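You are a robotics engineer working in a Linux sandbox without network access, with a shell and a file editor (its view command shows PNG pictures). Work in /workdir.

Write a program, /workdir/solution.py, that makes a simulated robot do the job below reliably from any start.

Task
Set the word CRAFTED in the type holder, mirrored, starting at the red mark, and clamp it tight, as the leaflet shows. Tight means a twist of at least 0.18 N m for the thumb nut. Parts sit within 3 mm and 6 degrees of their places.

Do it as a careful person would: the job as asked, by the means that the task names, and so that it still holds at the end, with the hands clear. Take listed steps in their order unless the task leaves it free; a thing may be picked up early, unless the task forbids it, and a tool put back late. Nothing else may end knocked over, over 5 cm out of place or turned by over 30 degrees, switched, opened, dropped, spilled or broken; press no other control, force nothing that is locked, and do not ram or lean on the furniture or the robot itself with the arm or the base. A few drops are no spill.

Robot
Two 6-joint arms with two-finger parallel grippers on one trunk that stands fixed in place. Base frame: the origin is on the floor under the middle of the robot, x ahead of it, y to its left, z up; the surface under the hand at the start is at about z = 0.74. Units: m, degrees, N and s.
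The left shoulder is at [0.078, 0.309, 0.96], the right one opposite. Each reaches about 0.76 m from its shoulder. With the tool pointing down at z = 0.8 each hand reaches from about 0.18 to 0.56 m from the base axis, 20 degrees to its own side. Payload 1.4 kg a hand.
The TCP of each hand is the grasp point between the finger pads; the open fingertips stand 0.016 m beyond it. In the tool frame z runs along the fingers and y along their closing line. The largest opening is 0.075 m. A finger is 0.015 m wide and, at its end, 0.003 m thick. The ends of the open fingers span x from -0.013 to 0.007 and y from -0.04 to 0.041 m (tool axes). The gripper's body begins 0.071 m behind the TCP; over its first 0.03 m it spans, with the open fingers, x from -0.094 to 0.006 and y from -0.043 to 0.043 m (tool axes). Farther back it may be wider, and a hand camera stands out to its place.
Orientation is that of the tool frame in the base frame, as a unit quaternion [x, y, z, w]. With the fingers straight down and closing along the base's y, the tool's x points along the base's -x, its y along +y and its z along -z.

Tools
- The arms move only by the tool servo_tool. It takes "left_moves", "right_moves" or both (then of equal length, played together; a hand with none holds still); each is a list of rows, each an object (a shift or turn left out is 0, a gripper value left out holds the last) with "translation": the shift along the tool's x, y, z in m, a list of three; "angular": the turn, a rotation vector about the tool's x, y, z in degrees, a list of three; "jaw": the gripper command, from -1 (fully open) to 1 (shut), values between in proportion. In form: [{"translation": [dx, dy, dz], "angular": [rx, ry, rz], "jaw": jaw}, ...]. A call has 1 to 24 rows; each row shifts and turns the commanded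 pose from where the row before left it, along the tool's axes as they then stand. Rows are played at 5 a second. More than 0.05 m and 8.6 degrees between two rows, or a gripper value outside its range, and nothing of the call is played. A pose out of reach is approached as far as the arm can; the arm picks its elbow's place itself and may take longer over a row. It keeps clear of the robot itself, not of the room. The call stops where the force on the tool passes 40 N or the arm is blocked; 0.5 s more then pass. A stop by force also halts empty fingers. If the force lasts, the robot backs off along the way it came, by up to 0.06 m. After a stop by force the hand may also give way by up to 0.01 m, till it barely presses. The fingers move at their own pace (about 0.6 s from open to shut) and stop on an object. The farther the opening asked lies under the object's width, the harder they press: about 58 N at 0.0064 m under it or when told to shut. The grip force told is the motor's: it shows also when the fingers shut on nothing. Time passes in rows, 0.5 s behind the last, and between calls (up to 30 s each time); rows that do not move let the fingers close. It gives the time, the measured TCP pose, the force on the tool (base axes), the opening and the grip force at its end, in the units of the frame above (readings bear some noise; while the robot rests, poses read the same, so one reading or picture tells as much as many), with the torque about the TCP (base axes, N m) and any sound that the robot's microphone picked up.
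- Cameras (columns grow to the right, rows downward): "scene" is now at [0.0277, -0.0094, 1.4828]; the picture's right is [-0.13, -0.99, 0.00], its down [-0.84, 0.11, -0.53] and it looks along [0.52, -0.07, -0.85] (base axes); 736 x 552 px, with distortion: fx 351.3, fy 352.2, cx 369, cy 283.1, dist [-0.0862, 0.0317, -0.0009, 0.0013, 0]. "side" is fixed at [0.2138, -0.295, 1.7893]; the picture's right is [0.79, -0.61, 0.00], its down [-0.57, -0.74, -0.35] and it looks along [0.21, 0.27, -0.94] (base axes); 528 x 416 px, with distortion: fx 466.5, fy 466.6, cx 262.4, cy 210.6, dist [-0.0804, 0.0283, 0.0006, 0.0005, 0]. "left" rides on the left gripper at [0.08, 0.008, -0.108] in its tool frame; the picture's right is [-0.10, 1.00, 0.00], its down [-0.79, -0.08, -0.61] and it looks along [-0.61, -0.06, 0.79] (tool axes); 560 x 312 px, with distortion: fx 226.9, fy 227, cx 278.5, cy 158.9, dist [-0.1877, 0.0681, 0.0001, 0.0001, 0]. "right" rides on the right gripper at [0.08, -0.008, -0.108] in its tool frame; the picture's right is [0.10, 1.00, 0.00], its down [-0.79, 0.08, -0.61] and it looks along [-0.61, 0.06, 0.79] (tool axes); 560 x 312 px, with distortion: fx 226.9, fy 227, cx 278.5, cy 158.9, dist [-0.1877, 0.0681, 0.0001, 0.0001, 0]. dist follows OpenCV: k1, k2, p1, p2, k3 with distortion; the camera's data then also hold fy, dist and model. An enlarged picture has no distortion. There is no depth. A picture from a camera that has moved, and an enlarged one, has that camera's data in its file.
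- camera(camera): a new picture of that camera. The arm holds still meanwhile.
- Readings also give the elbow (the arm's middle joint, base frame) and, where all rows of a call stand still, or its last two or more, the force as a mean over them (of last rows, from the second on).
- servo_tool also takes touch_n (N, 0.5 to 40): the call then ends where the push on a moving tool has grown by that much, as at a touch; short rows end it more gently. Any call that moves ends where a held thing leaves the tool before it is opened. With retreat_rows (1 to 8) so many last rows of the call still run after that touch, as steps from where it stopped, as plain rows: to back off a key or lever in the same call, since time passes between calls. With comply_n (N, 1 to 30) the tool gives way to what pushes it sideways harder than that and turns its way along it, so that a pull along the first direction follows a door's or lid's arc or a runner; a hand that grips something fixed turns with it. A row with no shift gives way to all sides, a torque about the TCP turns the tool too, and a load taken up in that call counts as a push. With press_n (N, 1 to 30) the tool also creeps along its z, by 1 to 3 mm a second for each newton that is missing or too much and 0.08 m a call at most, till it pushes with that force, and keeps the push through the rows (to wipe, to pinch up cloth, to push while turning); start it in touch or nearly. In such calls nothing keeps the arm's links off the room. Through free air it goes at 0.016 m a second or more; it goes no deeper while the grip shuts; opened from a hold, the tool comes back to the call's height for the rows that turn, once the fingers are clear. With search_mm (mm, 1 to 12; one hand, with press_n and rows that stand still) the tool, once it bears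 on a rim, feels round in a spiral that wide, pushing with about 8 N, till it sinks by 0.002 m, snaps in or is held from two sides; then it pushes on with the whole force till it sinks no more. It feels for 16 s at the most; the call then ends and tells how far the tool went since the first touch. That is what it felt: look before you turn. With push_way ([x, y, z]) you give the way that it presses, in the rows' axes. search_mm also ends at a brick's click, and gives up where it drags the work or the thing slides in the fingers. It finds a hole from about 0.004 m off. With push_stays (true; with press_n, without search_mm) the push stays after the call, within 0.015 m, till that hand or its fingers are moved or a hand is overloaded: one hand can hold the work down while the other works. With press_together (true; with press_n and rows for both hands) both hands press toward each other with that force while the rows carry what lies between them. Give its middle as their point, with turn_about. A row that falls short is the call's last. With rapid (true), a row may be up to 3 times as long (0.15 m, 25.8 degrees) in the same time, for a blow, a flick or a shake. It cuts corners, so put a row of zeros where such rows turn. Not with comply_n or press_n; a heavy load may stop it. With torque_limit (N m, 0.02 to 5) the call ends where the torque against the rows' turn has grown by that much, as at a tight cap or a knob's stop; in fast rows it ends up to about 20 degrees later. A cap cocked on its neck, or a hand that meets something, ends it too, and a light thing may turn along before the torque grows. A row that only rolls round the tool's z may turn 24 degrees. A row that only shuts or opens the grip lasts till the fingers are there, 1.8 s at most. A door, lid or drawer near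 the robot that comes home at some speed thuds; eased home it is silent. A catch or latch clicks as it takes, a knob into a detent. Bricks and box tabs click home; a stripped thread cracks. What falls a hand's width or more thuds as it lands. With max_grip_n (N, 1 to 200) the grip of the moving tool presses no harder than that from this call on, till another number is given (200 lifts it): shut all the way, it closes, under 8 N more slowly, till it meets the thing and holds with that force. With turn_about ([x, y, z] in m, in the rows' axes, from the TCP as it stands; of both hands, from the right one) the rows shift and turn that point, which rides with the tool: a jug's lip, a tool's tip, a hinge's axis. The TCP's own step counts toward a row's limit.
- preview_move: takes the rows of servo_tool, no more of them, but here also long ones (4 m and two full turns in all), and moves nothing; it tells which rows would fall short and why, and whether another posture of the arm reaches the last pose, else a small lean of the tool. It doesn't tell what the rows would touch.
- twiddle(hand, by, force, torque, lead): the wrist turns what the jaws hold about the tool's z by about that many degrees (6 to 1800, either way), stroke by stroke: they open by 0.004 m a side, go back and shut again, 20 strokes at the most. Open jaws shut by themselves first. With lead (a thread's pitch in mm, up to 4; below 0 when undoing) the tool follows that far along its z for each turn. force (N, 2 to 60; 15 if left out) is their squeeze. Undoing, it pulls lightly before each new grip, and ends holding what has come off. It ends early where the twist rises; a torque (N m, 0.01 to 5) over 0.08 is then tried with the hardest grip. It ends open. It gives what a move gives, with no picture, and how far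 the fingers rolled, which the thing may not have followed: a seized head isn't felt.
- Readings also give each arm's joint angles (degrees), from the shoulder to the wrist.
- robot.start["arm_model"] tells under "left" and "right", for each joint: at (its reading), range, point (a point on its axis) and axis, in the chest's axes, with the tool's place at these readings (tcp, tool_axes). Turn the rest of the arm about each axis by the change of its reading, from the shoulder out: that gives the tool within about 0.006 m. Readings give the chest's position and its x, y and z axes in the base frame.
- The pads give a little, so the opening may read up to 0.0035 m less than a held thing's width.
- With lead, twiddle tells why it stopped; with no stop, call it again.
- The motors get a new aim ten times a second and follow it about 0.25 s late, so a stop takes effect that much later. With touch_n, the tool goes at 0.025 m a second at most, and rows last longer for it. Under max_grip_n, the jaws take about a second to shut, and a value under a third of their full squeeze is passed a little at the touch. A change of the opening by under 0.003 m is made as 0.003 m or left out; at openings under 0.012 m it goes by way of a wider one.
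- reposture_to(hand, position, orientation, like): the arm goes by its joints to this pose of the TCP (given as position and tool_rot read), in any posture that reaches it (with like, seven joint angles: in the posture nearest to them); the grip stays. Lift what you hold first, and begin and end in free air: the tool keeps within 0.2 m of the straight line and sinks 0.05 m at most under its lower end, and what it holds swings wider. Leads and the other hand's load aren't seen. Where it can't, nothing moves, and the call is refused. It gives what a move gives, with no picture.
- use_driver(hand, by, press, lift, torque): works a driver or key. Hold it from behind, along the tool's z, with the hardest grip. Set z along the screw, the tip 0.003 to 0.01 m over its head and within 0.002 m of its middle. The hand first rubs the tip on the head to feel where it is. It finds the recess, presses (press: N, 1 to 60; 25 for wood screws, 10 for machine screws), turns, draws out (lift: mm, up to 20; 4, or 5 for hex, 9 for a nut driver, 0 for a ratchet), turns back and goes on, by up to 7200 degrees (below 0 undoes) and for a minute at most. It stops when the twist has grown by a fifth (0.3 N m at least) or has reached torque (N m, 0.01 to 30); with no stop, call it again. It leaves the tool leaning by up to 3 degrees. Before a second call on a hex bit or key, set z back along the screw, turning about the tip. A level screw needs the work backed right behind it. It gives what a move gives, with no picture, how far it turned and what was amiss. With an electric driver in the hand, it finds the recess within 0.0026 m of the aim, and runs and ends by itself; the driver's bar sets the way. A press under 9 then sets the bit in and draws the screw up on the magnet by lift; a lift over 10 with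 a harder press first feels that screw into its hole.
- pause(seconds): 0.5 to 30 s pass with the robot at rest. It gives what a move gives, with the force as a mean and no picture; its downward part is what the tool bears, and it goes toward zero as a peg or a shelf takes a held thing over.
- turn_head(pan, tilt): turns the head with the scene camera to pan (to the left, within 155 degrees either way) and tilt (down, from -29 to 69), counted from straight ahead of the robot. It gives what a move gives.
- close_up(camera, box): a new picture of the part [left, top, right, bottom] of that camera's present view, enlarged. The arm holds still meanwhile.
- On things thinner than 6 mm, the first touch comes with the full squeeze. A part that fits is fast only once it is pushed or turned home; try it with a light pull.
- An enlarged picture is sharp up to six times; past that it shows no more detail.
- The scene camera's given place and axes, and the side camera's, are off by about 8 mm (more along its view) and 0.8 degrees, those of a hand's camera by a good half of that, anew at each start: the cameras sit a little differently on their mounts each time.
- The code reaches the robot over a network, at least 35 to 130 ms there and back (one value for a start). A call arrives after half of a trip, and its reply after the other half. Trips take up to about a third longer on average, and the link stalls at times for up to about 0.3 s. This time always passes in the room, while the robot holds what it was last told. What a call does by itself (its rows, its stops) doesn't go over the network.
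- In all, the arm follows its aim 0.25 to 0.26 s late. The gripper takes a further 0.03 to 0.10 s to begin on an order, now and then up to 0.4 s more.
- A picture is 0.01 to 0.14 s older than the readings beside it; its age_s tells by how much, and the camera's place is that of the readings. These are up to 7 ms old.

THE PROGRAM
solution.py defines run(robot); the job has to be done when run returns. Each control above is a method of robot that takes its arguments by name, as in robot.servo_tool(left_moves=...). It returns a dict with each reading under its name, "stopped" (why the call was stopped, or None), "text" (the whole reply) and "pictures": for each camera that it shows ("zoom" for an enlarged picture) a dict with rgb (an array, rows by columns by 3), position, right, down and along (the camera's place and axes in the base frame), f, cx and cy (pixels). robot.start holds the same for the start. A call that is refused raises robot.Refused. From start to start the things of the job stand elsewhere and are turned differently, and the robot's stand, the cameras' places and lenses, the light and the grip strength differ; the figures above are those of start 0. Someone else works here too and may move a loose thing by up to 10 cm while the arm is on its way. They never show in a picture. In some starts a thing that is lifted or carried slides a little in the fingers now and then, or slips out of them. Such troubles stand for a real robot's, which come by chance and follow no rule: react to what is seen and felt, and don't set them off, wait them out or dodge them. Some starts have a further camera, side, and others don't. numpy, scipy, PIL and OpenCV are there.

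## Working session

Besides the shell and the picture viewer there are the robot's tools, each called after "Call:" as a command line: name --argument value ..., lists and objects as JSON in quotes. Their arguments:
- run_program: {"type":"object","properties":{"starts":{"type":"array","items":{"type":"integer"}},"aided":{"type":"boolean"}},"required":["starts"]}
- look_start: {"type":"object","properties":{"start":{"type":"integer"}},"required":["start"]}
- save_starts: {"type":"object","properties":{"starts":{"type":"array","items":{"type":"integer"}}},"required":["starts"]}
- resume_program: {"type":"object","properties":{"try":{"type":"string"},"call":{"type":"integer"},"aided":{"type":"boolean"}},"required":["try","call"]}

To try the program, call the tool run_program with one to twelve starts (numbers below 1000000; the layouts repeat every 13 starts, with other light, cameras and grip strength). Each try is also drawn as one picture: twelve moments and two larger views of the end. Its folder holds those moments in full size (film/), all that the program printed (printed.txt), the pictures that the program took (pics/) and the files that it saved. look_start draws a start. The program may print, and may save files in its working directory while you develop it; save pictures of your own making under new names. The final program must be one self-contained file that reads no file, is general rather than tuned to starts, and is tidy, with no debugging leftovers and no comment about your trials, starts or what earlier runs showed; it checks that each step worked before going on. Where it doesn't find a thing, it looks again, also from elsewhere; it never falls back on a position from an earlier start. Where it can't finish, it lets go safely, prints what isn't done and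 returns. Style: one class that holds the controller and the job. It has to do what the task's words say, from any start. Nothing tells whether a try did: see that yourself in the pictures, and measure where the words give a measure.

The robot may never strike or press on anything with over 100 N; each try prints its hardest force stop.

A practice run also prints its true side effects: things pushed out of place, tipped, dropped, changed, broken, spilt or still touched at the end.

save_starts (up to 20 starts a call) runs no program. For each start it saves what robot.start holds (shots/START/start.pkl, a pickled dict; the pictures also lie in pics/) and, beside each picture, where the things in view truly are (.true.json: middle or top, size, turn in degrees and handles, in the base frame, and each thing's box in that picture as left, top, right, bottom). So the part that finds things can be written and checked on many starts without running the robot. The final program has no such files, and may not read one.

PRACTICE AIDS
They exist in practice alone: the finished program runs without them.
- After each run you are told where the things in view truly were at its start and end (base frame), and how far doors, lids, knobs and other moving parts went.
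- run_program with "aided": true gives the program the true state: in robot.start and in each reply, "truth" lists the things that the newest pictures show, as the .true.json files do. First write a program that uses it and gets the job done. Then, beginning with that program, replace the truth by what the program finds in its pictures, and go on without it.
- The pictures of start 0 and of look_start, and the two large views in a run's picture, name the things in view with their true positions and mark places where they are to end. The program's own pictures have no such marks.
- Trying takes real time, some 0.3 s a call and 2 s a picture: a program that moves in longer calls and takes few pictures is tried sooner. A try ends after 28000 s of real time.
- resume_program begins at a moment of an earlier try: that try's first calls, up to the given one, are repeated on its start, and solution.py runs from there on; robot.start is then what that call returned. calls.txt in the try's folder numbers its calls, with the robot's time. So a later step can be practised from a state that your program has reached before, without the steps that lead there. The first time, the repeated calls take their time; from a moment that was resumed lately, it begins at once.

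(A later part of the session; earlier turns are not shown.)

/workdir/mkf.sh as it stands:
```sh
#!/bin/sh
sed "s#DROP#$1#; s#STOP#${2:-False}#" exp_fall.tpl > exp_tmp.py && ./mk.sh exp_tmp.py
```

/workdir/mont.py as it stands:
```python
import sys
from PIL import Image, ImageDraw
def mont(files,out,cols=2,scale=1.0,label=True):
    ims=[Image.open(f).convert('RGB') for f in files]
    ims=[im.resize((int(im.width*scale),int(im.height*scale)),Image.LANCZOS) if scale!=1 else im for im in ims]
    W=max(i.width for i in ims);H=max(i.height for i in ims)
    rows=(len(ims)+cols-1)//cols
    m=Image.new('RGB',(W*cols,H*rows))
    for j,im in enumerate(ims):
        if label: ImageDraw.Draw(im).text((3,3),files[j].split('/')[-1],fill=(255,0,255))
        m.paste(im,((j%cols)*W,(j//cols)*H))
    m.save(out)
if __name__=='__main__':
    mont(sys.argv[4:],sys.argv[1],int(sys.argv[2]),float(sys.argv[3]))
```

```bash
cd /workdir && cat src/h_hands.py; cat exp_fall.tpl
```

```text
    # ------------------------------------------------------------ taking and putting

    def check_face(self, item, view):
        """Make sure from close by that a standing letter is the one it was taken for, and turned as it seemed."""
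        if item.name in GLYPHS and item.stance == "upright":
            face = apply(item.T, [0, 0, 0.03])
            match = read_face(view, face, face[2], 0.002, item.name)
            self.note("face", item.name, match.name, match.score, wrap(match.yaw - yaw_of(item.T)))
            if match.score > 0.55 and (match.name != item.name or abs(wrap(match.yaw - yaw_of(item.T))) > 45):
                setback(f"the {item.name} reads as something else from close by")

    def close_in(self, arm, item, grip):
        """Bring the open fingers round a thing, looking and correcting until they are at the grip."""
        for attempt in range(6):
            if not self.settle(arm, self.joints_for(arm, item.T @ grip), 0.0018, 0.0013):
                setback(f"something stops the hand above the {item.name}")
            if not self.look(arm, item, 0.005, self.glance(arm, middle_of(item), 1.5 if item.name == "plate" else 3.5)):
                setback(f"the {item.name} isn't between the fingers")
            miss = gap(item.T @ grip, self.tool(arm))[:3] / (1 + 0.12 * attempt + 0.5 * (item.stance in LYING))
            self.note2("take", item.name, (miss * 1e3).round(1))
            if abs(miss[2]) < 0.0013 and np.linalg.norm(miss[:2]) < 0.002:
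                return
        setback(f"the fingers don't get to the {item.name}")

    def take(self, arm, item, grip):
        """Pick a thing up; grip is the tool's pose in the thing's frame.

        Fingers that catch a piece's wide foot try again higher. On the thin plate they go deeper, or until they touch what is under it.
        """
        least, most = width_across(item, item.T @ grip)
        narrow, wide = (self.tightness((item.T @ grip)[None], most + 2 * spare, item)[0] for spare in (SPARE, AMPLE))
        opening, item.sure = most + 2 * (AMPLE if wide < narrow + 0.3 else SPARE), False
        self.failed_grips.append(item.T @ grip)
        self.hover(arm, self.joints_for(arm, item.T @ grip), jaw=jaw_for(opening))
        view = self.glance(arm, middle_of(item), 1.5 if item.name == "plate" else 2.4)
        if not self.look(arm, item, 0.018, view):
            setback(f"the {item.name} isn't where it was")
        self.check_face(item, view)
        for rise in (0.0, 0.0025):
            self.close_in(arm, item, inv(item.T) @ shifted(item.T @ grip, rise * UP))
            if item.name == "plate":
                self.move(arm, self.upwards(arm, -0.004, 0.002))
            self.set_jaw(arm, 0, max_grip_n=40)
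            if arm.opening < most + 0.001:
                break
            self.note("opening", arm.opening, least, most)
            self.relax(arm)
            self.set_jaw(arm, opening)
        if not least - 0.004 < arm.opening < most + 0.001:
            self.note("opening", arm.opening, least, most)
            setback(f"the grip on the {item.name} is wrong")
        arm.held, arm.hold, arm.hold_known = item, hold_on(item, self.tool(arm)), False
        item.T = self.tool(arm) @ arm.hold
        self.loose = [other for other in self.loose if other is not item]
        self.relax(arm)
        self.move(arm, self.upwards(arm, 0.02, 0.005))
        if arm.opening < least - 0.004:
            setback(f"the {item.name} slipped out")
        self.failed_grips = []

    def lower(self, arm, depth):
        """Go down by depth and a little more; gives how much of the depth is left, below 0 if nothing bears the hand."""
        start = fk(arm.base, arm.read)[2, 3]
        self.move(arm, self.upwards(arm, -depth - 0.008, 0.003))
        return depth - (start - fk(arm.base, arm.read)[2, 3])

    def let_go(self, arm):
        self.relax(arm)
        self.set_jaw(arm, min(arm.opening + 2 * SPARE, 0.075))
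        arm.held = None
        self.move(arm, self.upwards(arm, 0.03, 0.006))

    def feasible(self, arm, tool):
        """Whether the hand can bring what it holds to this pose of the tool."""
        return np.isfinite(self.reach_cost(arm, tool[None]) + self.tightness(tool[None], arm.opening, arm.held, 0.002))[0]

    def set_down(self, arm, rest):
        """Put the held thing down at about this pose. If it has slid in the fingers, the hand turns to make up for it where it can."""
        tool = rest @ inv(arm.hold)
        self.travel(arm, self.joints_for(arm, tool))
        if self.look_at_held(arm, self.glance(arm, self.tool(arm)[:3, 3], 1.3 if arm.held.name == "plate" else 3)):
            tool = rest @ inv(arm.hold) if self.feasible(arm, rest @ inv(arm.hold)) else tool
        feet = [apply(T, arm.held.form.corners)[:, 2].min() for T in (rest, tool @ arm.hold)]
        self.settle(arm, lifted(arm.base, self.joints_for(arm, tool), 0.008 + feet[0] - feet[1]))
        if self.lower(arm, 0.008) < -0.005:
            self.lower(arm, 0.0)
        if arm.held.name == "nut":
            self.nut_rests.insert(0, tool @ arm.hold)
        self.let_go(arm)

    # ------------------------------------------------------------ setting things in the holder

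    def offset(self, arm, place):
        """The held thing's pose as seen from its place in the holder."""
        return inv(self.holder.T @ place) @ self.tool(arm) @ arm.hold

    def sight_place(self, arm):
        """Measure the holder and the held thing in one picture."""
        view = self.glance(arm, (self.tool(arm) @ arm.hold)[:3, 3], 1.3 if arm.held.name == "plate" else 2.0)
        if not self.look_at_held(arm, view):
            setback(f"the {arm.held.name} isn't in the fingers as it should be")
        if not self.look(arm, self.holder, 0.008, view):
            setback("the holder isn't where it was")

    def line_up(self, arm, place, height, tolerance):
        """Hold the thing at a height over its place in the holder, within a tolerance along and across the slot."""
        marks = np.array([(-STUD_AT, 0, 0), (STUD_AT, 0, 0)]) * MM * (arm.held.name == "plate")
        for attempt in range(8):
            if not self.feasible(arm, shifted(self.holder.T @ place, 0.003 * UP) @ inv(arm.hold)):
                setback(f"the {arm.held.name} can't be set the way it is held")
            self.settle(arm, self.joints_for(arm, shifted(self.holder.T @ place, height * UP) @ inv(arm.hold)), min(tolerance), 0.002)
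            self.sight_place(arm)
            offset = self.offset(arm, place)
            self.note("line_up", arm.held.name, gap(pose(), offset))
            if np.all(np.abs(apply(offset, marks) - marks)[:, :2] < np.multiply(tolerance, 1 + 0.12 * attempt)) and lean_of(offset) < 3 + attempt / 2:
                return
        setback(f"the {arm.held.name} doesn't line up")

    def slide(self, arm, by):
        """Lead the held piece along the slot towards the red mark."""
        self.relax(arm)
        tool = self.tool(arm)
        start = self.joints_for(arm, tool) - arm.read
        steps = between(np.zeros(3), self.holder.T[:3, 0] * by - 0.001 * UP, int(by / 0.002) + 1)
        self.move(arm, [self.joints_for(arm, shifted(tool, step)) - start for step in steps])

    def set_piece(self, arm, place):
        """Lower the held piece into the slot beside the last one and slide it up to that.

        The spacer has little room: it keeps away from the last letter, and if it lands on the slot's end it is slid off that.
        """
        name = arm.held.name
        for _ in range(4):
            if name == SPACER:
                self.line_up(arm, place, 0.033, (0.0015, 0.0015))
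            self.line_up(arm, place, 0.015, (0.0018 if name == SPACER else 0.003, 0.0009))
            left = self.lower(arm, self.offset(arm, place)[2, 3])
            self.note("lowered", left)
            if name == SPACER and left > 0.004:
                self.slide(arm, 0.006)
                left = self.lower(arm, self.offset(arm, place)[2, 3])
                self.note("lowered again", left)
            if left < 0.004:
                self.slide(arm, packed(name)[0, 3] - place[0, 3] + 0.008)
                return self.let_go(arm)
            self.relax(arm)
        setback(f"the {name} doesn't go into the slot")

    def wriggle(self, arm, tool):
        """Zigzag round a pose of the tool by the swing and the wrist, while the shoulder leans lightly on what bears the hand."""
        q = self.joints_for(arm, tool)
        degrees_per_mm = MM / np.linalg.norm(jacobian(arm.base, q)[:3], axis=0)
        corners = [(0, 0)] + [(across, 5 * (-1) ** k) for k, across in enumerate(np.linspace(4.5, -4.5, 13))] + [(0, 0)]
        path = [[across, 10, 0, out, 0, 0] for (_, start), (across, end) in zip(corners, corners[1:]) for out in between(start, end, 4)]
        self.move(arm, list(q + degrees_per_mm * path))

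    def set_plate(self, arm, place):
        """Work the held plate over the row and the studs, and lower it until the fingertips rest on the holder."""
        self.line_up(arm, place, 0.0165, (0.002, 0.002))
        for _ in range(6):
            self.line_up(arm, place, 0.0115, (0.001, 0.001))
            self.wriggle(arm, shifted(self.holder.T @ place, 0.008 * UP) @ inv(arm.hold))
            self.sight_place(arm)
            self.note("wriggled", gap(pose(), self.offset(arm, place)))
            if 0.003 < self.offset(arm, place)[2, 3] < 0.0065:
                self.lower(arm, 0.0)
                self.sight_place(arm)
                self.note("lowered", gap(pose(), self.offset(arm, place)))
            offset = self.offset(arm, place)
            if offset[2, 3] < 0.0045 and lean_of(offset) < 3:
                return self.let_go(arm)
            self.relax(arm)
        setback("the plate doesn't go over the studs")

    def set_nut(self, arm, place):
        """Put the held nut on its stud. Where it lands on the stud's top, that known height corrects its seen distance."""
        for _ in range(8):
            self.line_up(arm, place, 0.0075, (0.0008, 0.0008))
            self.lower(arm, self.offset(arm, place)[2, 3] - 0.002)
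            self.sight_place(arm)
            seen = self.offset(arm, place)[:3, 3]
            ray = self.offset(arm, place)[:3, :3] @ (inv(arm.hold) @ arm.eye)[:3, 3]
            height = seen[2] - ray[2] * (seen[:2] @ ray[:2]) / (ray[:2] @ ray[:2])
            self.note("nut lowered", (seen * 1e3).round(1), height)
            if height < -0.003:
                arm.hold, arm.refuge = arm.hold @ NUT_OVER, arm.refuge @ NUT_OVER
                setback("the nut slides over the thread, so it is upside down")
            if height < 0.0016 and np.linalg.norm(seen[:2]) < 0.0025:
                return self.let_go(arm)
            step = ray / ray[2] * np.clip((STUD_TOP - THREAD_START) * MM - seen[2], -0.002, 0.002)
            arm.hold = arm.hold @ pose(step @ self.offset(arm, place)[:3, :3])
            self.relax(arm)
        setback("the nut doesn't go on its stud")

    def entry(self, name):
        """Where in the holder a piece is lowered: some way from the last one."""
        edge = apply(inv(self.holder.T), self.row[-1].T[:3, 3])[0] / MM - WIDTHS[self.row[-1].name] / 2 if self.row else SLOT_END
        return pose(np.array([edge - (2.5 if name == SPACER else 6) - WIDTHS[name] / 2, 0, SLOT_FLOOR]) * MM)

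    def advance(self, item, place, finish):
        """Make one move with a thing: to its place in the holder, where finish sets it, or else to a free spot. False if there is none."""
        goal, top = self.holder.T @ place, apply(item.T, item.form.corners)[:, 2].max()
        for item.floor in FLOORS[FLOORS < top - 0.002]:
            if move := self.plan_plate(item, goal) if item is self.plate else self.plan(item, goal, finish is not None):
                break
        else:
            move = self.plan_plate_detour(item) if item is self.plate else None
        if move is None:
            item.sure = False
            return False
        arm = move.arm
        self.note("advance", item.name, item.stance, arm.name, "direct" if move.rest is None else (move.rest[:2, 3].round(2), round(yaw_of(move.rest))), self.joints_for(arm, item.T @ move.grip).round().tolist())
        self.take(arm, item, move.grip)
        arm.refuge = self.refuge(arm, item)
        if move.rest is not None:
            self.set_down(arm, move.rest)
            self.detours += 1
            return True
        self.hover(arm, self.joints_for(arm, self.holder.T @ place @ inv(arm.hold)))
        if item.name != "plate":
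            self.look_at_held(arm, self.glance(arm, self.tool(arm)[:3, 3], 3.5))
        self.sight_place(arm)
        finish(arm, place)
        return True

    # ------------------------------------------------------------ tightening

    def sweep(self, plan, start, end, sink=0.0):
        """Joints that turn the fingers round the nut from one heading to another, sinking meanwhile."""
        steps = between(np.array([start, 0]), np.array([end, sink]), int(abs(end - start) / 7.6) + 1)
        return [self.joints_for(plan.arm, shifted(self.stroke_pose(plan.nut, yaw, plan.tilt), -depth * UP)) for yaw, depth in steps]

    def sight_nut(self, plan, reach):
        """Measure the holder and the nut on its stud; gives the nut's height in the holder (mm)."""
        view = self.glance(plan.arm, plan.nut.T[:3, 3], 2.0)
        if not (self.look(plan.arm, self.holder, reach, view) and self.look(plan.arm, plan.nut, 0.003, view)):
            setback("the nut isn't on its stud")
        return (inv(self.holder.T) @ plan.nut.T)[2, 3] / MM

    def wind_back(self, plan):
        """Bring the open fingers round the nut to the beginning of a stroke; gives the nut's height."""
        arm = plan.arm
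        self.move(arm, self.sweep(plan, heading(-self.tool(arm)[:3, 0]), plan.first))
        height = self.sight_nut(plan, 0.005)
        for _ in range(3):
            start, = self.sweep(plan, plan.first, plan.first)
            if np.linalg.norm(gap(fk(arm.base, start), fk(arm.base, arm.read))[:3]) < 0.003:
                break
            self.settle(arm, start)
            height = self.sight_nut(plan, 0.005)
        return height

    def grip_nut(self, arm, force):
        self.set_jaw(arm, 0, max_grip_n=force)
        if not 0.021 < arm.opening < 0.029:
            self.note("opening", arm.opening)
            setback("the grip on the nut is wrong")

    def run_down(self, plan):
        """Spin the nut down in quick strokes under a light grip, until it is near the plate or sinks no more."""
        heights, stroke = [self.wind_back(plan)], (plan.first - plan.last) / 360
        while heights[-1] > NUT_DOWN and (len(heights) < 6 or heights[-6] - heights[-1] > 2 * stroke):
            self.grip_nut(plan.arm, 25)
            self.move(plan.arm, self.sweep(plan, plan.first, plan.last, 0.002))
            self.set_jaw(plan.arm, NUT_ROOM)
            heights.append(self.wind_back(plan))
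        self.note("heights", np.round(heights, 1).tolist())

    def feel_stroke(self, plan, stride):
        """One stroke under the full grip, in steps that get small as it resists. Gives the greatest twist beyond the joints' friction."""
        arm, yaw, twists = plan.arm, plan.first - 12, [0.0]
        self.move(arm, self.sweep(plan, plan.first, yaw))
        friction = np.clip(self.reply[arm.name + "_torque"][2], 0.06, 0.2)
        self.grip_nut(arm, 200)
        while yaw > plan.last and twists[-1] < TWIST and sum(twist > 0.1 for twist in twists) < 16:
            step = stride if twists[-1] < 0.08 else 3
            self.move(arm, self.sweep(plan, yaw, yaw - step))
            yaw -= step
            twists.append(self.reply[arm.name + "_torque"][2] - friction)
        self.note("twists", friction, np.round(twists[1:], 2).tolist())
        self.relax(arm)
        self.set_jaw(arm, NUT_ROOM)
        return max(twists)

    def screw_down(self, side):
        """Turn a nut down its stud until it is tight on the plate."""
        plan = self.plan_strokes(self.nuts[side]) or setback("no hand can turn the nut")
        arm = plan.arm
        self.hover(arm, self.sweep(plan, plan.first, plan.first)[0], jaw=jaw_for(NUT_ROOM))
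        self.sight_nut(plan, 0.018)
        self.turning = plan.nut
        self.settle(arm, self.sweep(plan, plan.first, plan.first)[0])
        self.run_down(plan)
        for _ in range(int(1800 / (plan.first - plan.last))):
            twist = self.feel_stroke(plan, 3 if side in self.tight else 7)
            height = self.wind_back(plan)
            self.note("stroke", twist, height)
            if twist > 0.8 * TWIST:
                if height > NUT_DOWN + 0.7:
                    setback("the nut binds before it is down")
                return self.tight.append(side)
        setback("the nut doesn't get tight")

    # ------------------------------------------------------------ the order of the work

    def missing(self):
        """The steps that aren't done yet, in their order."""
        steps = [f"set the {name}" for name in ROW[len(self.row):]] + ["put the plate on"] * (not self.plate_on)
        return steps + ["put a nut on"] * (2 - len(self.nuts)) + ["tighten a nut"] * (len(TIGHTENING) - len(self.tight))

    def next_step(self):
        """Make the next move of the job. What lies on the holder and doesn't belong there yet is cleared away first."""
        if len(self.nuts) == 2:
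            self.screw_down(TIGHTENING[len(self.tight)])
            return
        self.tight = []
        if len(self.row) < len(ROW):
            place, finish = self.entry(ROW[len(self.row)]), self.set_piece
            item = self.find(ROW[len(self.row)], self.holder.T)
        elif not self.plate_on:
            place, finish = pose([-0.4 * MM, 0, (PLATE_SEAT + 6) * MM]), self.set_plate
            item = self.plate or self.look_around() or self.plate or setback("the plate is not to be seen")
        else:
            place, finish = pose([(-1 if 1 in self.nuts else 1) * STUD_AT * MM, 0, THREAD_START * MM]), self.set_nut
            item = self.find_nut(self.holder.T @ place)
        strays = [other for other in self.loose if other is not item and other.name != "unknown" and other.support > 0.5 and self.on_holder(other, 0)]
        if not any(self.advance(other, place, None) for other in strays) and not self.advance(item, place, finish):
            setback(f"no hand can get at the {item.name}")

    def free_hands(self):
        """Put down what a hand still holds, and open fingers that are shut on something."""
        for arm in self.arms:
            if arm.held and arm.opening > 0.006 and arm.refuge is not None:
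                rest, arm.refuge = arm.refuge, None
                self.relax(arm)
                self.set_down(arm, rest)
            elif arm.held or self.reply[arm.name + "_gripper_force"] > 5:
                self.let_go(arm)

    def work(self):
        """Go on step by step until a look at the table shows the job done, or too many steps in a row have brought nothing."""
        fewest, relapses = len(self.missing()), 0
        while self.stalls < PATIENCE:
            detours = self.detours
            try:
                self.free_hands()
                self.survey()
                self.note("survey", len(self.missing()), [(item.name, item.stance[0], round(item.support, 2)) for item in self.loose if item.stance != "upright" or not item.sure])
                if not self.missing():
                    return
                if len(self.missing()) < fewest:
                    fewest, self.stalls, self.detours, detours = len(self.missing()), 0, 0, 0
                elif len(self.missing()) > fewest and relapses < 3:
                    fewest, relapses = len(self.missing()), relapses + 1
                for arm in self.arms:
                    self.calibrate(arm)
                self.next_step()
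            except (InterruptedError, self.robot.Refused) as trouble:
                print(f"Looking again, as {trouble}.")
            self.stalls += self.detours == detours or self.detours > 4
        self.give_up()

    def give_up(self):
        """Leave the hands empty and clear, and tell what isn't done."""
        for _ in range(4):
            with suppress(InterruptedError, self.robot.Refused):
                self.free_hands()
                for arm in self.arms:
                    self.park(arm)
        print("Not done:", ", ".join(self.missing()) or "the last look at the work")


class Done(Exception):
    pass


class Fall(Dev):
    def survey(self):
        super().survey()
        self.note("PLATE", self.plate_on, self.plate and (middle_of(self.plate).round(3).tolist(), round(yaw_of(self.plate.T)), round(lean_of(self.plate.T))), [(t["centre"], t.get("yaw"), t.get("tilt")) for t in self.truth if t["name"] == "clamp plate"])
        if self.plate_on or STOP:
            raise Done


def run(robot):
    J = Fall.load(robot, "051_start47/held.pkl")
    J.calls = 0
    J.resync()
    arm = J.arms[1]
    dx, dy, dz, cant, yaw = DROP
    T = J.holder.T @ pose(np.array([dx, dy, 36 + dz]) * MM, turn("z", yaw) @ turn("x", cant))
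    q = J.joints_for(arm, T @ inv(arm.hold))
    q[2] = max(q[2], 22)
    J.settle(arm, q, 0.004, 0.006)
    J.set_jaw(arm, arm.opening + 0.012)
    arm.held = None
    with suppress(Done):
        J.work()
    J.verdict()
```

```bash
cd /workdir && cat src/z_dev.py lg.sh && ./mkf.sh "0,0,30,-6,0"
```

```text
import pickle, time, sys, builtins
LOG = []


def print(*a):
    LOG.append(" ".join(map(str, a)))
    with open("log.txt", "a") as f:
        f.write(LOG[-1] + "\n")


plain_locate = locate


def locate(view, form, T, spread, covers, reach, axis=UP):
    r = plain_locate(view, form, T, spread, covers, reach, axis)
    Dev.found = r
    with open("looks.pkl", "ab") as f:
        pickle.dump(dict(call=view.call, viewT=view.T, form=form, T=T, spread=spread, covers=covers, reach=reach, axis=axis, found=r, by=sys._getframe(1).f_code.co_name), f)
    return r


np.set_printoptions(precision=2, suppress=True, linewidth=200)


def overlay(view, parts, covers=()):
    im = view.rgb[:, :, ::-1].astype(np.uint8).copy()
    for k, (form, T) in enumerate(parts):
        idx = visible_edges(view, form, T, covers)
        for p in project(view, apply(T, form.points[idx]))[::2]:
            cv2.circle(im, (int(p[0] * 16), int(p[1] * 16)), 8, [(255, 0, 255), (0, 255, 255), (255, 255, 0)][k % 3], -1, cv2.LINE_AA, 4)
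    return im


class Dev(Typesetter):
    count = 0
    calls = 0
    loud = False
    truth = []

    def note(self, *a):
        out = []
        for v in a:
            if isinstance(v, np.ndarray) and v.shape == (6,):
                v = np.r_[v[:3] * 1e3, np.degrees(v[3:])].round(1)
            out.append(round(v, 4) if isinstance(v, float) else v)
        print(f"[{self.calls} t{self.reply['t']:.0f}]", *out)

    def note2(self, *a):
        if self.loud or a[0] in ("stud", "take", "plate") or (a[0] == "row" and a[1] in ROW[len(self.row):][:1] and len(self.row) >= self.known - 1): self.note(*a)

    known = 0

    def survey(self):
        self.known = len(self.row) + 1
        super().survey()
        if self.overview is not None:
            v = self.overview; im = v.rgb[:, :, ::-1].astype(np.uint8).copy()
            for it in self.obstacles():
                h = cv2.convexHull(project(v, apply(it.T, it.form.corners)).astype(np.int32))
                cv2.polylines(im, [h], True, (255, 0, 255))
                if it in self.loose: cv2.putText(im, it.name[:2], tuple(map(int, h[:, 0].min(0) - [0, 3])), 0, 0.4, (255, 255, 255))
            cv2.imwrite(f"v{self.calls:04d}_survey.jpg", im)
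        self.dump(f"s{self.calls}.pkl")

    def call(self, control, **k):
        self.calls += 1
        if self.calls > 1800:
            self.calls = 0
            self.verdict()
            raise SystemError("too long")
        r = super().call(control, **k)
        if r.get("truth"):
            self.truth = r["truth"]
        extra = {a: b for a, b in r.items() if control not in ("close_up", "camera") and not a.startswith(("left_", "right_", "chest", "head", "text", "pictures", "truth", "stop")) and a != "t" and "allow a turn" not in a}
        if extra:
            self.note("EXTRA", control, str(extra)[:300])
        if r.get("stopped"):
            self.note("STOP", control, r["stopped"])
        if "sound" in r.get("text", "") or "heard" in r.get("text", ""):
            self.note("SOUND", [l for l in r["text"].split("\n") if "sound" in l or "heard" in l])
        return r

    def snap(self, tag, view, parts, covers=()):
        self.count += 1
        cv2.imwrite(f"v{self.calls:04d}_{tag}.jpg", overlay(view, parts, covers), [cv2.IMWRITE_JPEG_QUALITY, 90])

    def inspect(self, item, name):
        super().inspect(item, name)
        new = self.loose[-1]
        t = self.true_of(new)
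        self.note("inspected", name, new.name, new.stance, round(new.support, 2), "lean", round(lean_of(new.T)), round(middle_of(new)[2], 3), t and (t["name"][-8:], t["centre"][2], t.get("tilt")))

    def true_of(self, item):
        m = middle_of(item)
        c = [t for t in self.truth if "board" not in t["name"] and "centre" in t]
        return min(c, key=lambda t: np.linalg.norm(m - t["centre"])) if c else None

    def look(self, arm, item, reach, view):
        before, tool = item.T, self.tool(arm)
        r = super().look(arm, item, reach, view)
        t = self.true_of(item) if item is not self.holder else None
        if t:
            last = self.__dict__.setdefault("lasts", {}).get(t["name"])
            if last and last[0] > self.calls - 14 and np.linalg.norm(np.subtract(last[1], t["centre"])) > 0.0015:
                self.note("MOVED", t["name"], (np.subtract(t["centre"], last[1]) * 1e3).round())
            self.lasts[t["name"]] = (self.calls, t["centre"])
        if self.loud or not r or self.found.support < 0.58: self.note("look", arm.name[0], item.name, "ok" if r else "FAIL", round(self.found.support, 2), self.found.count, "item", gap(before, item.T), "tool", gap(tool, self.tool(arm)))
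        self.snap("look_" + item.name, view, [(self.assembly(item), item.T)], self.covers(arm, item))
        return r

    def look_at_held(self, arm, view):
        tool, item = self.tool(arm), arm.held
        before = arm.hold
        r = super().look_at_held(arm, view)
        if self.loud or not r or np.linalg.norm(gap(before, arm.hold)[:3]) > 0.002: self.note("held", item.name, "ok" if r else "FAIL", round(self.found.support, 2), gap(before, arm.hold))
        self.snap("held_" + item.name, view, [(item.form, tool @ arm.hold)], self.covers(arm, item))
        return r

    def dump(self, name="state.pkl"):
        d = {k: v for k, v in self.__dict__.items() if k not in ("robot", "reply", "efforts", "overview")}
        v = self.overview
        d["overview"] = v and (dict(rgb=v.rgb.astype(np.uint8), f=v.f, cx=v.centre[0], cy=v.centre[1]), v.T)
        pickle.dump(d, open(name, "wb"))

    def zoom(self, *a):
        view = super().zoom(*a)
        view.call = self.calls
        return view

    def verdict(self):
        self.head_view(OVERVIEW, 1.3)
        h = [t for t in self.truth if t["name"] == "type holder"]
        out = []
        for t in self.truth * bool(h):
            p = apply(inv(flat([*h[0]["centre"][:2], TABLE], h[0]["yaw"])), t["centre"]) / MM
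            if abs(p[0]) < 125 and abs(p[1]) < 35 and t is not h[0]:
                out.append(f"{t['name'].split()[-1]}({p[0]:.0f},{p[1]:.0f},{p[2]:.0f})")
        self.note("end", " ".join(out))
        troubles = [l[18:-1] for l in LOG if l.startswith("Looking again")]
        builtins.print(f"cpu {time.process_time():.0f}; setbacks {len(troubles)}: " + "; ".join(f"{t} x{troubles.count(t)}" for t in dict.fromkeys(troubles))[:400], [l for l in LOG if l.startswith("Not done")])

    @classmethod
    def load(cls, robot, path, calls=0):
        J = cls.__new__(cls)
        J.__dict__.update(pickle.load(open("/workdir/runs/" + path, "rb")))
        J.robot, J.reply = robot, robot.start
        J.overview = J.overview and view_of(*J.overview)
        for k, v in Typesetter(Record(start=pickle.load(open("/workdir/shots/0/start.pkl", "rb")))).__dict__.items():
            J.__dict__.setdefault(k, v)
        for item in J.obstacles():
            item.floor = FLOORS[0]
        if "t" not in J.reply:
            J.call("pause", seconds=0.5)
        return J

    def resync(self):
        for arm in self.arms:
            p, r = self.reply[arm.name + "_position"], self.reply[arm.name + "_tool_rot"]
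            arm.aim = self.reading(arm.name); arm.goal = ik(arm.base, arm.aim); arm.way = np.zeros(6); arm.lag = LAG_ON.copy(); arm.slack = np.zeros(6)
            self.call("reposture_to", hand=arm.name, position=p, orientation=r)

    def tell(self, tag, arm):
        r = self.reply
        lines = [l for l in r["text"].split("\n") if not l.startswith(("left_", "right_", "chest", "head", "t:", "truth")) and "allow a turn" not in l]
        self.note(tag, (self.tool(arm)[:3, 3] * 1e3).round(1), r[arm.name + "_ft_force"], r[arm.name + "_torque"], arm.opening, arm.read.round(1).tolist(), " | ".join(lines)[:420])

    def peek(self, names, tag="peek", point=None):
        v = self.head_view(self.holder.T[:3, 3] if point is None else point, 5.5)
        self.snap(tag, v, [])
        self.note([(t["name"], t["centre"], t.get("yaw"), t.get("tilt")) for t in self.truth if any(n in t["name"] for n in names) and apart(t["centre"], self.holder.T) < 0.15])

    def follow(self, arm, path, jaw=None, **options):
        before = arm.read
        r = super().follow(arm, path, jaw, **options)
        with open("moves.pkl", "ab") as f:
            pickle.dump(dict(arm=arm.name, before=before, path=np.array(path), way=arm.way, lag=arm.lag, read=arm.read, held=arm.held and arm.held.name,
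                             by=sys._getframe(2).f_code.co_name), f)
        return r
#!/bin/sh
# lg.sh run_start [pattern-to-drop]
grep -v "EXTRA close_up" runs/$1/log.txt | sed 's/out of reach, approached as far as the arm can/OOR/; s/EXTRA servo_tool//' | grep -v "${2:- face }" | cut -c1-${W:-190}
```

Call:
resume_program --try "051_start47" --call 494 --aided true

```text
start 47: the program ran to its end; ended at 1200 s after 71 calls; force stops 0; side effects: none; picture: runs/059_start47/film.png
truly, at the start (base frame, m): type holder middle [0.536, 0.023, 0.758], turned -94.0 degrees; brass letter c middle [0.521, 0.315, 0.761], turned -39.0 degrees; brass letter r middle [0.654, 0.286, 0.748], turned -173.0 degrees; brass letter a middle [0.422, 0.146, 0.755], turned 36.0 degrees; brass letter f middle [0.6, 0.166, 0.761], turned -113.0 degrees; brass letter t middle [0.54, 0.203, 0.761], turned 89.0 degrees; brass letter e middle [0.403, 0.275, 0.755], turned -11.0 degrees; brass letter d middle [0.603, 0.241, 0.761], turned -1.0 degrees; blank spacer middle [0.45, -0.101, 0.752], turned -166.0 degrees; clamp plate middle [0.574, -0.256, 0.756], turned -85.0 degrees; thumb nut middle [0.504, -0.258, 0.751], turned 95.0 degrees; thumb nut middle [0.365, -0.126, 0.745], turned -15.0 degrees; clamp plate board middle [0.539, -0.26, 0.747], turned -85.0 degrees; yellow duster middle [0.541, 0.534, 0.75], its own corners [[0.682, 0.457, 0.741], [0.616, 0.642, 0.741], [0.437, 0.636, 0.743], [0.431, 0.46, 0.741]], 58% lying open; brass letter p middle [0.487, 0.265, 0.761], turned 89.0 degrees; brass letter g middle [0.54, 0.265, 0.761], turned -94.0 degrees
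truly, at the end (base frame, m): type holder middle [0.536, 0.023, 0.758], turned -94.0 degrees; brass letter c middle [0.533, -0.028, 0.765], turned -94.0 degrees; brass letter r middle [0.534, -0.013, 0.765], turned -94.0 degrees; brass letter a middle [0.535, 0.003, 0.765], turned -94.0 degrees; brass letter f middle [0.536, 0.018, 0.765], turned -94.0 degrees; brass letter t middle [0.537, 0.031, 0.765], turned -94.0 degrees; brass letter e middle [0.538, 0.044, 0.765], turned -94.0 degrees; brass letter d middle [0.539, 0.06, 0.765], turned -94.0 degrees; blank spacer middle [0.54, 0.074, 0.762], turned 86.0 degrees; clamp plate middle [0.594, -0.257, 0.756], turned -86.0 degrees; thumb nut middle [0.507, -0.258, 0.751], turned 96.0 degrees; thumb nut middle [0.365, -0.126, 0.745], turned -15.0 degrees; brass letter p middle [0.487, 0.265, 0.761], turned 89.0 degrees; yellow duster middle [0.541, 0.534, 0.75], its own corners [[0.682, 0.457, 0.741], [0.616, 0.642, 0.741], [0.437, 0.636, 0.743], [0.431, 0.46, 0.741]], 58% lying open; brass letter g middle [0.54, 0.265, 0.761], turned -94.0 degrees; letter board middle [0.54, 0.265, 0.743], turned -90.0 degrees
cpu 33; setbacks 8: the right arm doesn't reach that far x8 ['Not done: put the plate on, put a nut on, put a nut on, tighten a nut, tighten a nut, tighten a nut']
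```

```bash
cd /workdir && W=230 ./lg.sh 059_start47 | head -80
```

```text
[10 t1072] plate 0.219 0.84 0.74 0.0
[11 t1072] PLATE False ([0.48, 0.011, 0.742], -92, 0) [([0.481, 0.007, 0.742], -93.0, 0)]
[11 t1072] survey 6 []
[11 t1072] advance plate upright right (array([ 0.58, -0.25]), -85) [32.0, 44.0, 101.0, 7.0, -18.0, 27.0]
[14 t1084] MOVED clamp plate [-91. 263. -14.]
[17 t1091] take plate [-0.6 -0.8  0.7]
[33 t1113] plate 0.228 0.85 0.754 0.1
[33 t1113] PLATE False ([0.578, -0.253, 0.756], -85, 0) [([0.575, -0.257, 0.756], -86.0, 0)]
[33 t1113] survey 6 []
[33 t1113] advance plate upright right direct [-2.0, 75.0, 35.0, 73.0, 36.0, -100.0]
[42 t1142] take plate [-3.3  0.1  2.2]
[44 t1146] take plate [-2.1  0.3 -1.2]
[51 t1167] MOVED clamp plate [19.  0.  0.]
[51 t1167] look r plate ok 0.46 403 item [ 1.3  1.1 -1.4  0.1  6.   0.1] tool [-2.1 -2.5  1.8 -0.  -1.  -0.1]
[51 t1167] take plate [-3.  -2.7  4.8]
Looking again, as the right arm doesn't reach that far.
[57 t1177] plate 0.228 0.86 0.754 0.1
[58 t1177] PLATE False ([0.597, -0.253, 0.756], -86, 0) [([0.594, -0.257, 0.756], -86.0, 0)]
[58 t1177] survey 6 []
[58 t1177] advance plate upright right direct [-1.0, 86.0, 15.0, 80.0, 41.0, -99.0]
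Looking again, as the right arm doesn't reach that far.
[60 t1177] PLATE False ([0.597, -0.253, 0.756], -86, 0) [([0.594, -0.257, 0.756], -86.0, 0)]
[60 t1177] survey 6 []
[60 t1177] advance plate upright right direct [-1.0, 86.0, 15.0, 80.0, 41.0, -99.0]
Looking again, as the right arm doesn't reach that far.
[62 t1177] PLATE False ([0.597, -0.253, 0.756], -86, 0) [([0.594, -0.257, 0.756], -86.0, 0)]
[62 t1177] survey 6 []
[62 t1177] advance plate upright right direct [-1.0, 86.0, 15.0, 80.0, 41.0, -99.0]
Looking again, as the right arm doesn't reach that far.
[64 t1177] PLATE False ([0.597, -0.253, 0.756], -86, 0) [([0.594, -0.257, 0.756], -86.0, 0)]
[64 t1177] survey 6 []
[64 t1177] advance plate upright right direct [-1.0, 86.0, 15.0, 80.0, 41.0, -99.0]
Looking again, as the right arm doesn't reach that far.
[66 t1177] PLATE False ([0.597, -0.253, 0.756], -86, 0) [([0.594, -0.257, 0.756], -86.0, 0)]
[66 t1177] survey 6 []
[66 t1177] advance plate upright right direct [-1.0, 86.0, 15.0, 80.0, 41.0, -99.0]
Looking again, as the right arm doesn't reach that far.
[68 t1177] PLATE False ([0.597, -0.253, 0.756], -86, 0) [([0.594, -0.257, 0.756], -86.0, 0)]
[68 t1177] survey 6 []
[68 t1177] advance plate upright right direct [-1.0, 86.0, 15.0, 80.0, 41.0, -99.0]
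Looking again, as the right arm doesn't reach that far.
[70 t1177] PLATE False ([0.597, -0.253, 0.756], -86, 0) [([0.594, -0.257, 0.756], -86.0, 0)]
[70 t1177] survey 6 []
[70 t1177] advance plate upright right direct [-1.0, 86.0, 15.0, 80.0, 41.0, -99.0]
Looking again, as the right arm doesn't reach that far.
Not done: put the plate on, put a nut on, put a nut on, tighten a nut, tighten a nut, tighten a nut
[71 t1177] end c(51,1,25) r(36,1,25) a(20,0,25) f(5,0,25) t(-8,0,25) e(-21,1,25) d(-37,0,25) spacer(-51,0,22)
```

View /workdir/runs/059_start47/film.png

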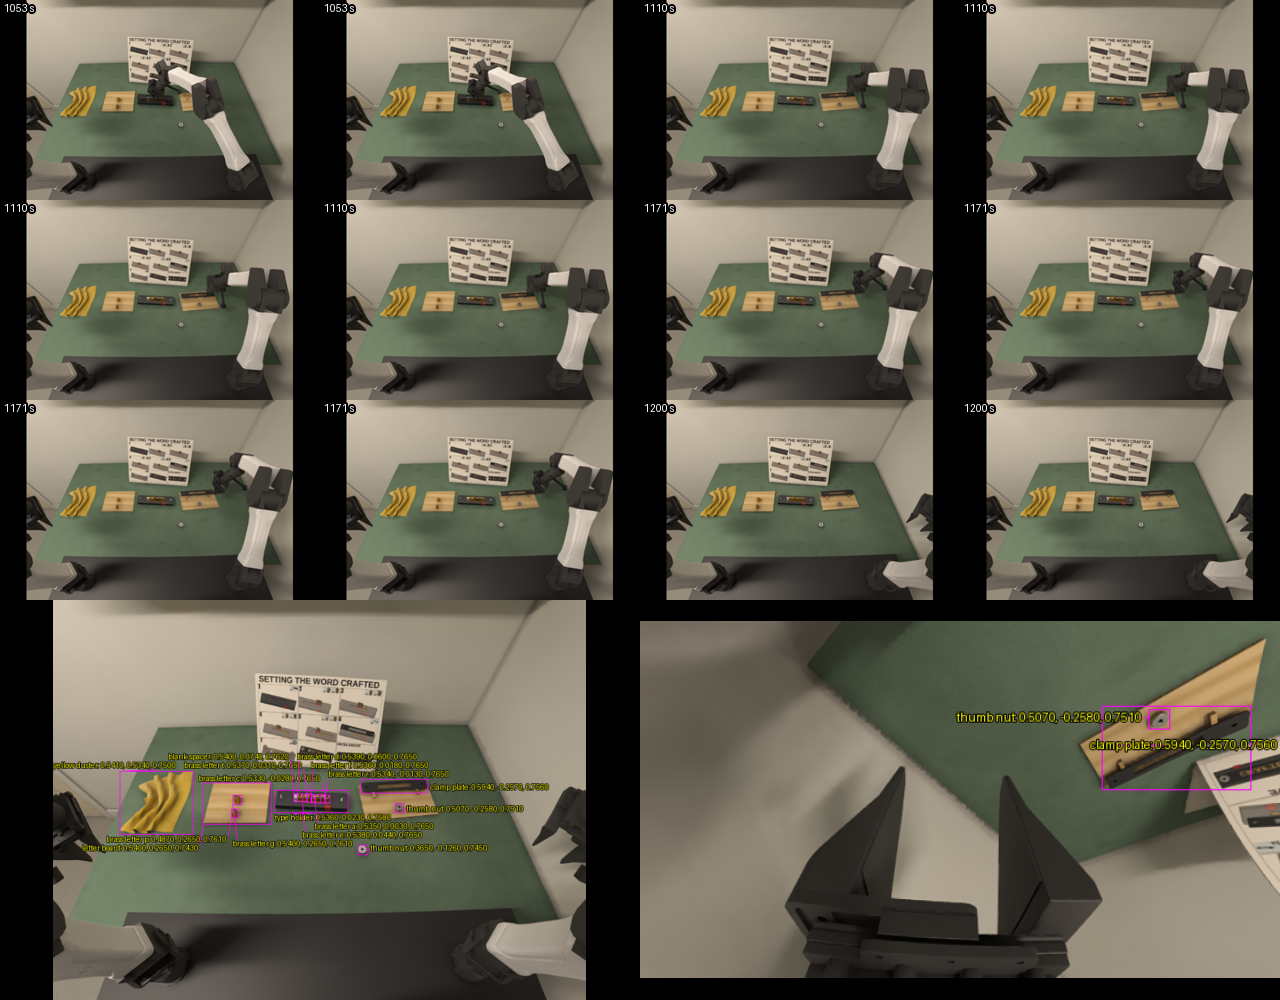

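```bash
cd /workdir && cat t20.py; sed -n 36,56p runs/059_start47/calls.txt | cut -c1-160; ls runs/059_start47 | head -50
```

```text
from dev import *
def moves(run):
    f=open(f'runs/{run}/moves.pkl','rb'); out=[]
    while True:
        try: out.append(pickle.load(f))
        except EOFError: return out
if __name__=='__main__':
  for m in moves(sys.argv[1]):
    if m['by']=='settle':
        base=np.add(ARM_BASES[m['arm']],[0,0,0.96]); q=m['path'][-1]
        print(m['arm'][0],m['held'],q.round(),(m['read']-q).round(1),(gap(fk(base,q),fk(base,m['read']))[:3]*1e3).round(1),m['lag'].round(1))
36 57.8 s servo_tool
37 57.8 s close_up
38 61.8 s servo_tool
39 65.4 s servo_tool
40 65.4 s close_up
41 67.7 s servo_tool
42 71.3 s servo_tool
43 71.3 s close_up
44 76.0 s servo_tool
45 76.7 s reposture_to
46 80.4 s servo_tool
47 84.0 s servo_tool
48 84.0 s close_up
49 87.4 s servo_tool
50 87.4 s close_up
51 90.1 s servo_tool
52 90.8 s servo_tool
53 92.4 s servo_tool
54 95.9 s servo_tool
55 99.6 s servo_tool
56 99.6 s close_up
calls.txt
film
film.png
log.txt
looks.pkl
moves.pkl
pics
printed.txt
s11.pkl
s33.pkl
s58.pkl
s60.pkl
s62.pkl
s64.pkl
s66.pkl
s68.pkl
s70.pkl
solution.py
v0011_survey.jpg
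v0014_look_plate.jpg
v0017_look_plate.jpg
v0023_held_plate.jpg
v0033_survey.jpg
v0037_look_plate.jpg
v0042_look_plate.jpg
v0044_look_plate.jpg
v0051_look_plate.jpg
v0058_survey.jpg
v0060_survey.jpg
v0062_survey.jpg
v0064_survey.jpg
v0066_survey.jpg
v0068_survey.jpg
v0070_survey.jpg
```

```bash
cd /workdir && python3 t20.py 059_start47; python3 mont.py m.png 2 1.0 runs/059_start47/v0037_look_plate.jpg runs/059_start47/v0042_look_plate.jpg runs/059_start47/v0044_look_plate.jpg runs/059_start47/v0051_look_plate.jpg; python3 t20.py 051_start47 | tail -20
```

```text
r plate [ 27.  80.  22.  71.  33. -55.] [-0.3 -3.8  3.7 -2.7  0.8  0.2] [ 6.7  3.1 18.2] [0.4 1.6 0.3 1.1 1.  0.7]
r plate [ 27.  80.  22.  71.  33. -55.] [ 0.  -1.9  2.5 -1.2  0.1  0.2] [0.7 0.8 6.3] [0.4 1.6 0.3 1.1 1.  0.7]
r None [ 32.  37. 101.  13. -18.  27.] [ 0.1  0.7 -1.   0.3 -0.1 -0.2] [ 2.2  2.2 -1.3] [ 0.4  2.2 -0.5  0.7  1.   0.6]
r None [ 32.  44. 101.   7. -19.  27.] [ 0.   0.3 -0.5 -0.  -0.1 -0.3] [2.1 0.9 0.1] [ 0.4  2.  -0.2  0.8  1.   0.7]
r None [ 32.  44. 101.   7. -19.  27.] [ 0.1  0.2 -0.5  0.7 -0.2  0. ] [-0.2 -0.3 -0.3] [ 0.4  1.9 -0.   0.8  1.   0.8]
r plate [ -5.  47.  90.  10.   6. -11.] [-0.2  0.4 -0.4  0.6 -0.1 -0.1] [-1.4 -1.9 -2.7] [0.4 1.8 0.1 1.  1.1 0.8]
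r None [  -2.   70.   35.   77.   36. -100.] [-0.  -0.7  0.9 -1.  -0.1  0.1] [ 2.2 -0.8  2.5] [0.4 1.7 0.2 1.2 1.1 0.8]
r None [  -2.   77.   32.   76.   35. -101.] [ 0.1  1.  -0.4  0.5 -0.   0.1] [-4.   1.1 -7.1] [ 0.4  1.9 -0.   0.9  1.2  0.8]
r None [  -2.   77.   32.   76.   35. -101.] [-0.1  0.6 -0.7 -0.1  0.   0. ] [ 1.6 -1.1 -2.3] [0.4 1.6 0.1 1.  1.2 0.8]
r None [  -2.   77.   32.   76.   35. -101.] [-0.1 -0.5  0.5 -0.3 -0.1  0.1] [ 0.5 -1.1  2.1] [0.4 1.4 0.3 1.  1.1 0.7]
r None [  -2.   77.   32.   76.   35. -101.] [ 0.1 -0.  -0.3  0.6  0.   0. ] [-1.3  0.7  1.5] [0.3 1.5 0.2 0.9 1.2 0.7]
r None [  -2.   80.   25.   80.   36. -101.] [ 0.  -0.   0.2 -0.1 -0.   0.1] [-0.3  0.  -0.8] [0.4 1.5 0.3 1.1 1.2 0.7]
r None [  -3.   69.   48.   63.   36. -101.] [ 0.  -0.9  2.4  0.8  0.9  0.4] [-12.4   3.1  -1.6] [0.4 1.5 0.2 1.1 1.2 0.7]
r None [  -3.   69.   48.   63.   36. -101.] [ 0.  -0.  -0.6 -0.2 -0.2 -0.3] [ 4.1 -0.6  2.7] [ 0.4  1.8 -0.6  1.3  0.9  0.5]
r None [  -3.   69.   48.   63.   36. -101.] [-0.  -0.1 -0.8 -0.2 -0.2 -0.2] [ 5.  -1.1  4. ] [ 0.4  1.8 -0.4  1.3  1.   0.6]
r None [  -3.   69.   48.   63.   36. -101.] [-0.   0.1 -0.8  0.  -0.   0.1] [ 3.4 -0.4  2.6] [ 0.4  1.9 -0.1  1.2  1.   0.7]
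r None [  -3.   69.   48.   63.   36. -101.] [ 0.1 -0.6  0.5 -0.3 -0.3  0.2] [ 0.9 -0.1  3.4] [0.3 1.8 0.1 1.2 1.  0.7]
r None [  -3.   69.   48.   63.   36. -101.] [-0.  -0.3 -0.1  0.2  0.2 -0.1] [0.6 0.4 3. ] [ 0.4  2.1 -0.   1.1  1.1  0.6]
r None [  -2.   70.   35.   78.   36. -102.] [ 0.1 -0.5  0.5 -0.4 -0.2  0.3] [ 0.5 -0.1  1.6] [0.4 1.6 0.3 1.1 1.  0.7]
r None [  -2.   79.   28.   79.   35. -102.] [-0.1  0.  -0.3  0.2 -0.2 -0.1] [ 0.7 -1.1  0.9] [0.4 1.7 0.1 1.  1.1 0.6]
r plate [ 28.  73.  30.  58.  30. -56.] [ 0.1  0.6 -0.5  0.7 -0.3  0.1] [-2.5 -0.7 -3.9] [0.4 1.7 0.2 1.  1.1 0.6]
r plate [ 28.  77.  25.  60.  29. -56.] [-0.  -0.7  2.2 -0.8  0.3 -0.2] [-3.4 -1.3 -3.9] [0.4 1.5 0.4 1.3 1.2 0.6]
r plate [ 28.  77.  25.  60.  29. -56.] [ 0.1 -0.7  2.  -0.2 -0.2  0.2] [-4.9 -2.5 -4.1] [ 0.4  1.8 -0.3  1.   1.1  0.7]
r plate [ 28.  77.  25.  60.  29. -56.] [ 0.   0.8 -1.2  0.6 -0.2 -0.2] [ 0.1 -0.4 -2.6] [ 0.4  2.  -0.9  0.9  1.2  0.6]
r plate [ 28.  77.  25.  60.  29. -56.] [-0.  -0.3  0.5 -0.2 -0.1  0.3] [-0.3 -0.8  0.2] [ 0.4  1.7 -0.5  1.1  1.3  0.7]
r plate [  -2.   73.   37.   73.   35. -101.] [-0.1  0.1 -1.  -0.2 -0.3  0.1] [ 4.9 -1.7  2.9] [ 0.4  1.8 -0.7  1.1  1.3  0.6]
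r plate [  -2.   73.   37.   73.   35. -101.] [ 0.1 -0.1 -0.3 -0.  -0.2  0.1] [1.7 0.3 1.8] [ 0.4  1.8 -0.4  1.   1.4  0.5]
r None [  -2.   70.   35.   78.   36. -101.] [ 0.1  0.  -0.4 -0.   0.2 -0. ] [1.6 1.1 1.7] [ 0.4  1.8 -0.3  1.   1.4  0.5]
r None [  -2.   77.   32.   77.   35. -101.] [-0.  -0.1  0.  -0.1  0.1  0.3] [0.9 0.1 1.3] [ 0.4  1.8 -0.1  1.   1.4  0.5]
r None [  -2.   77.   32.   77.   35. -101.] [-0.1  0.3 -0.2  0.3  0.3 -0.3] [-0.9  0.1 -1.1] [ 0.4  1.8 -0.1  0.9  1.3  0.4]
r plate [ 28.  74.  28.  60.  31. -56.] [-0.   1.5 -0.3  1.1 -0.1 -0.4] [ -6.1  -3.9 -13.7] [ 0.4  1.7 -0.1  1.1  1.2  0.5]
r plate [ 28.  74.  28.  60.  31. -56.] [-0.1 -0.7  1.  -0.3 -0.1  0.2] [-0.3 -1.   1.9] [0.4 1.3 0.  1.4 1.3 0.6]
r plate [ 28.  76.  28.  57.  30. -55.] [ 0.1  0.  -0.5  0.6 -0.1 -0.1] [-0.4  0.2  1.7] [ 0.4  1.5 -0.3  1.3  1.3  0.6]
```

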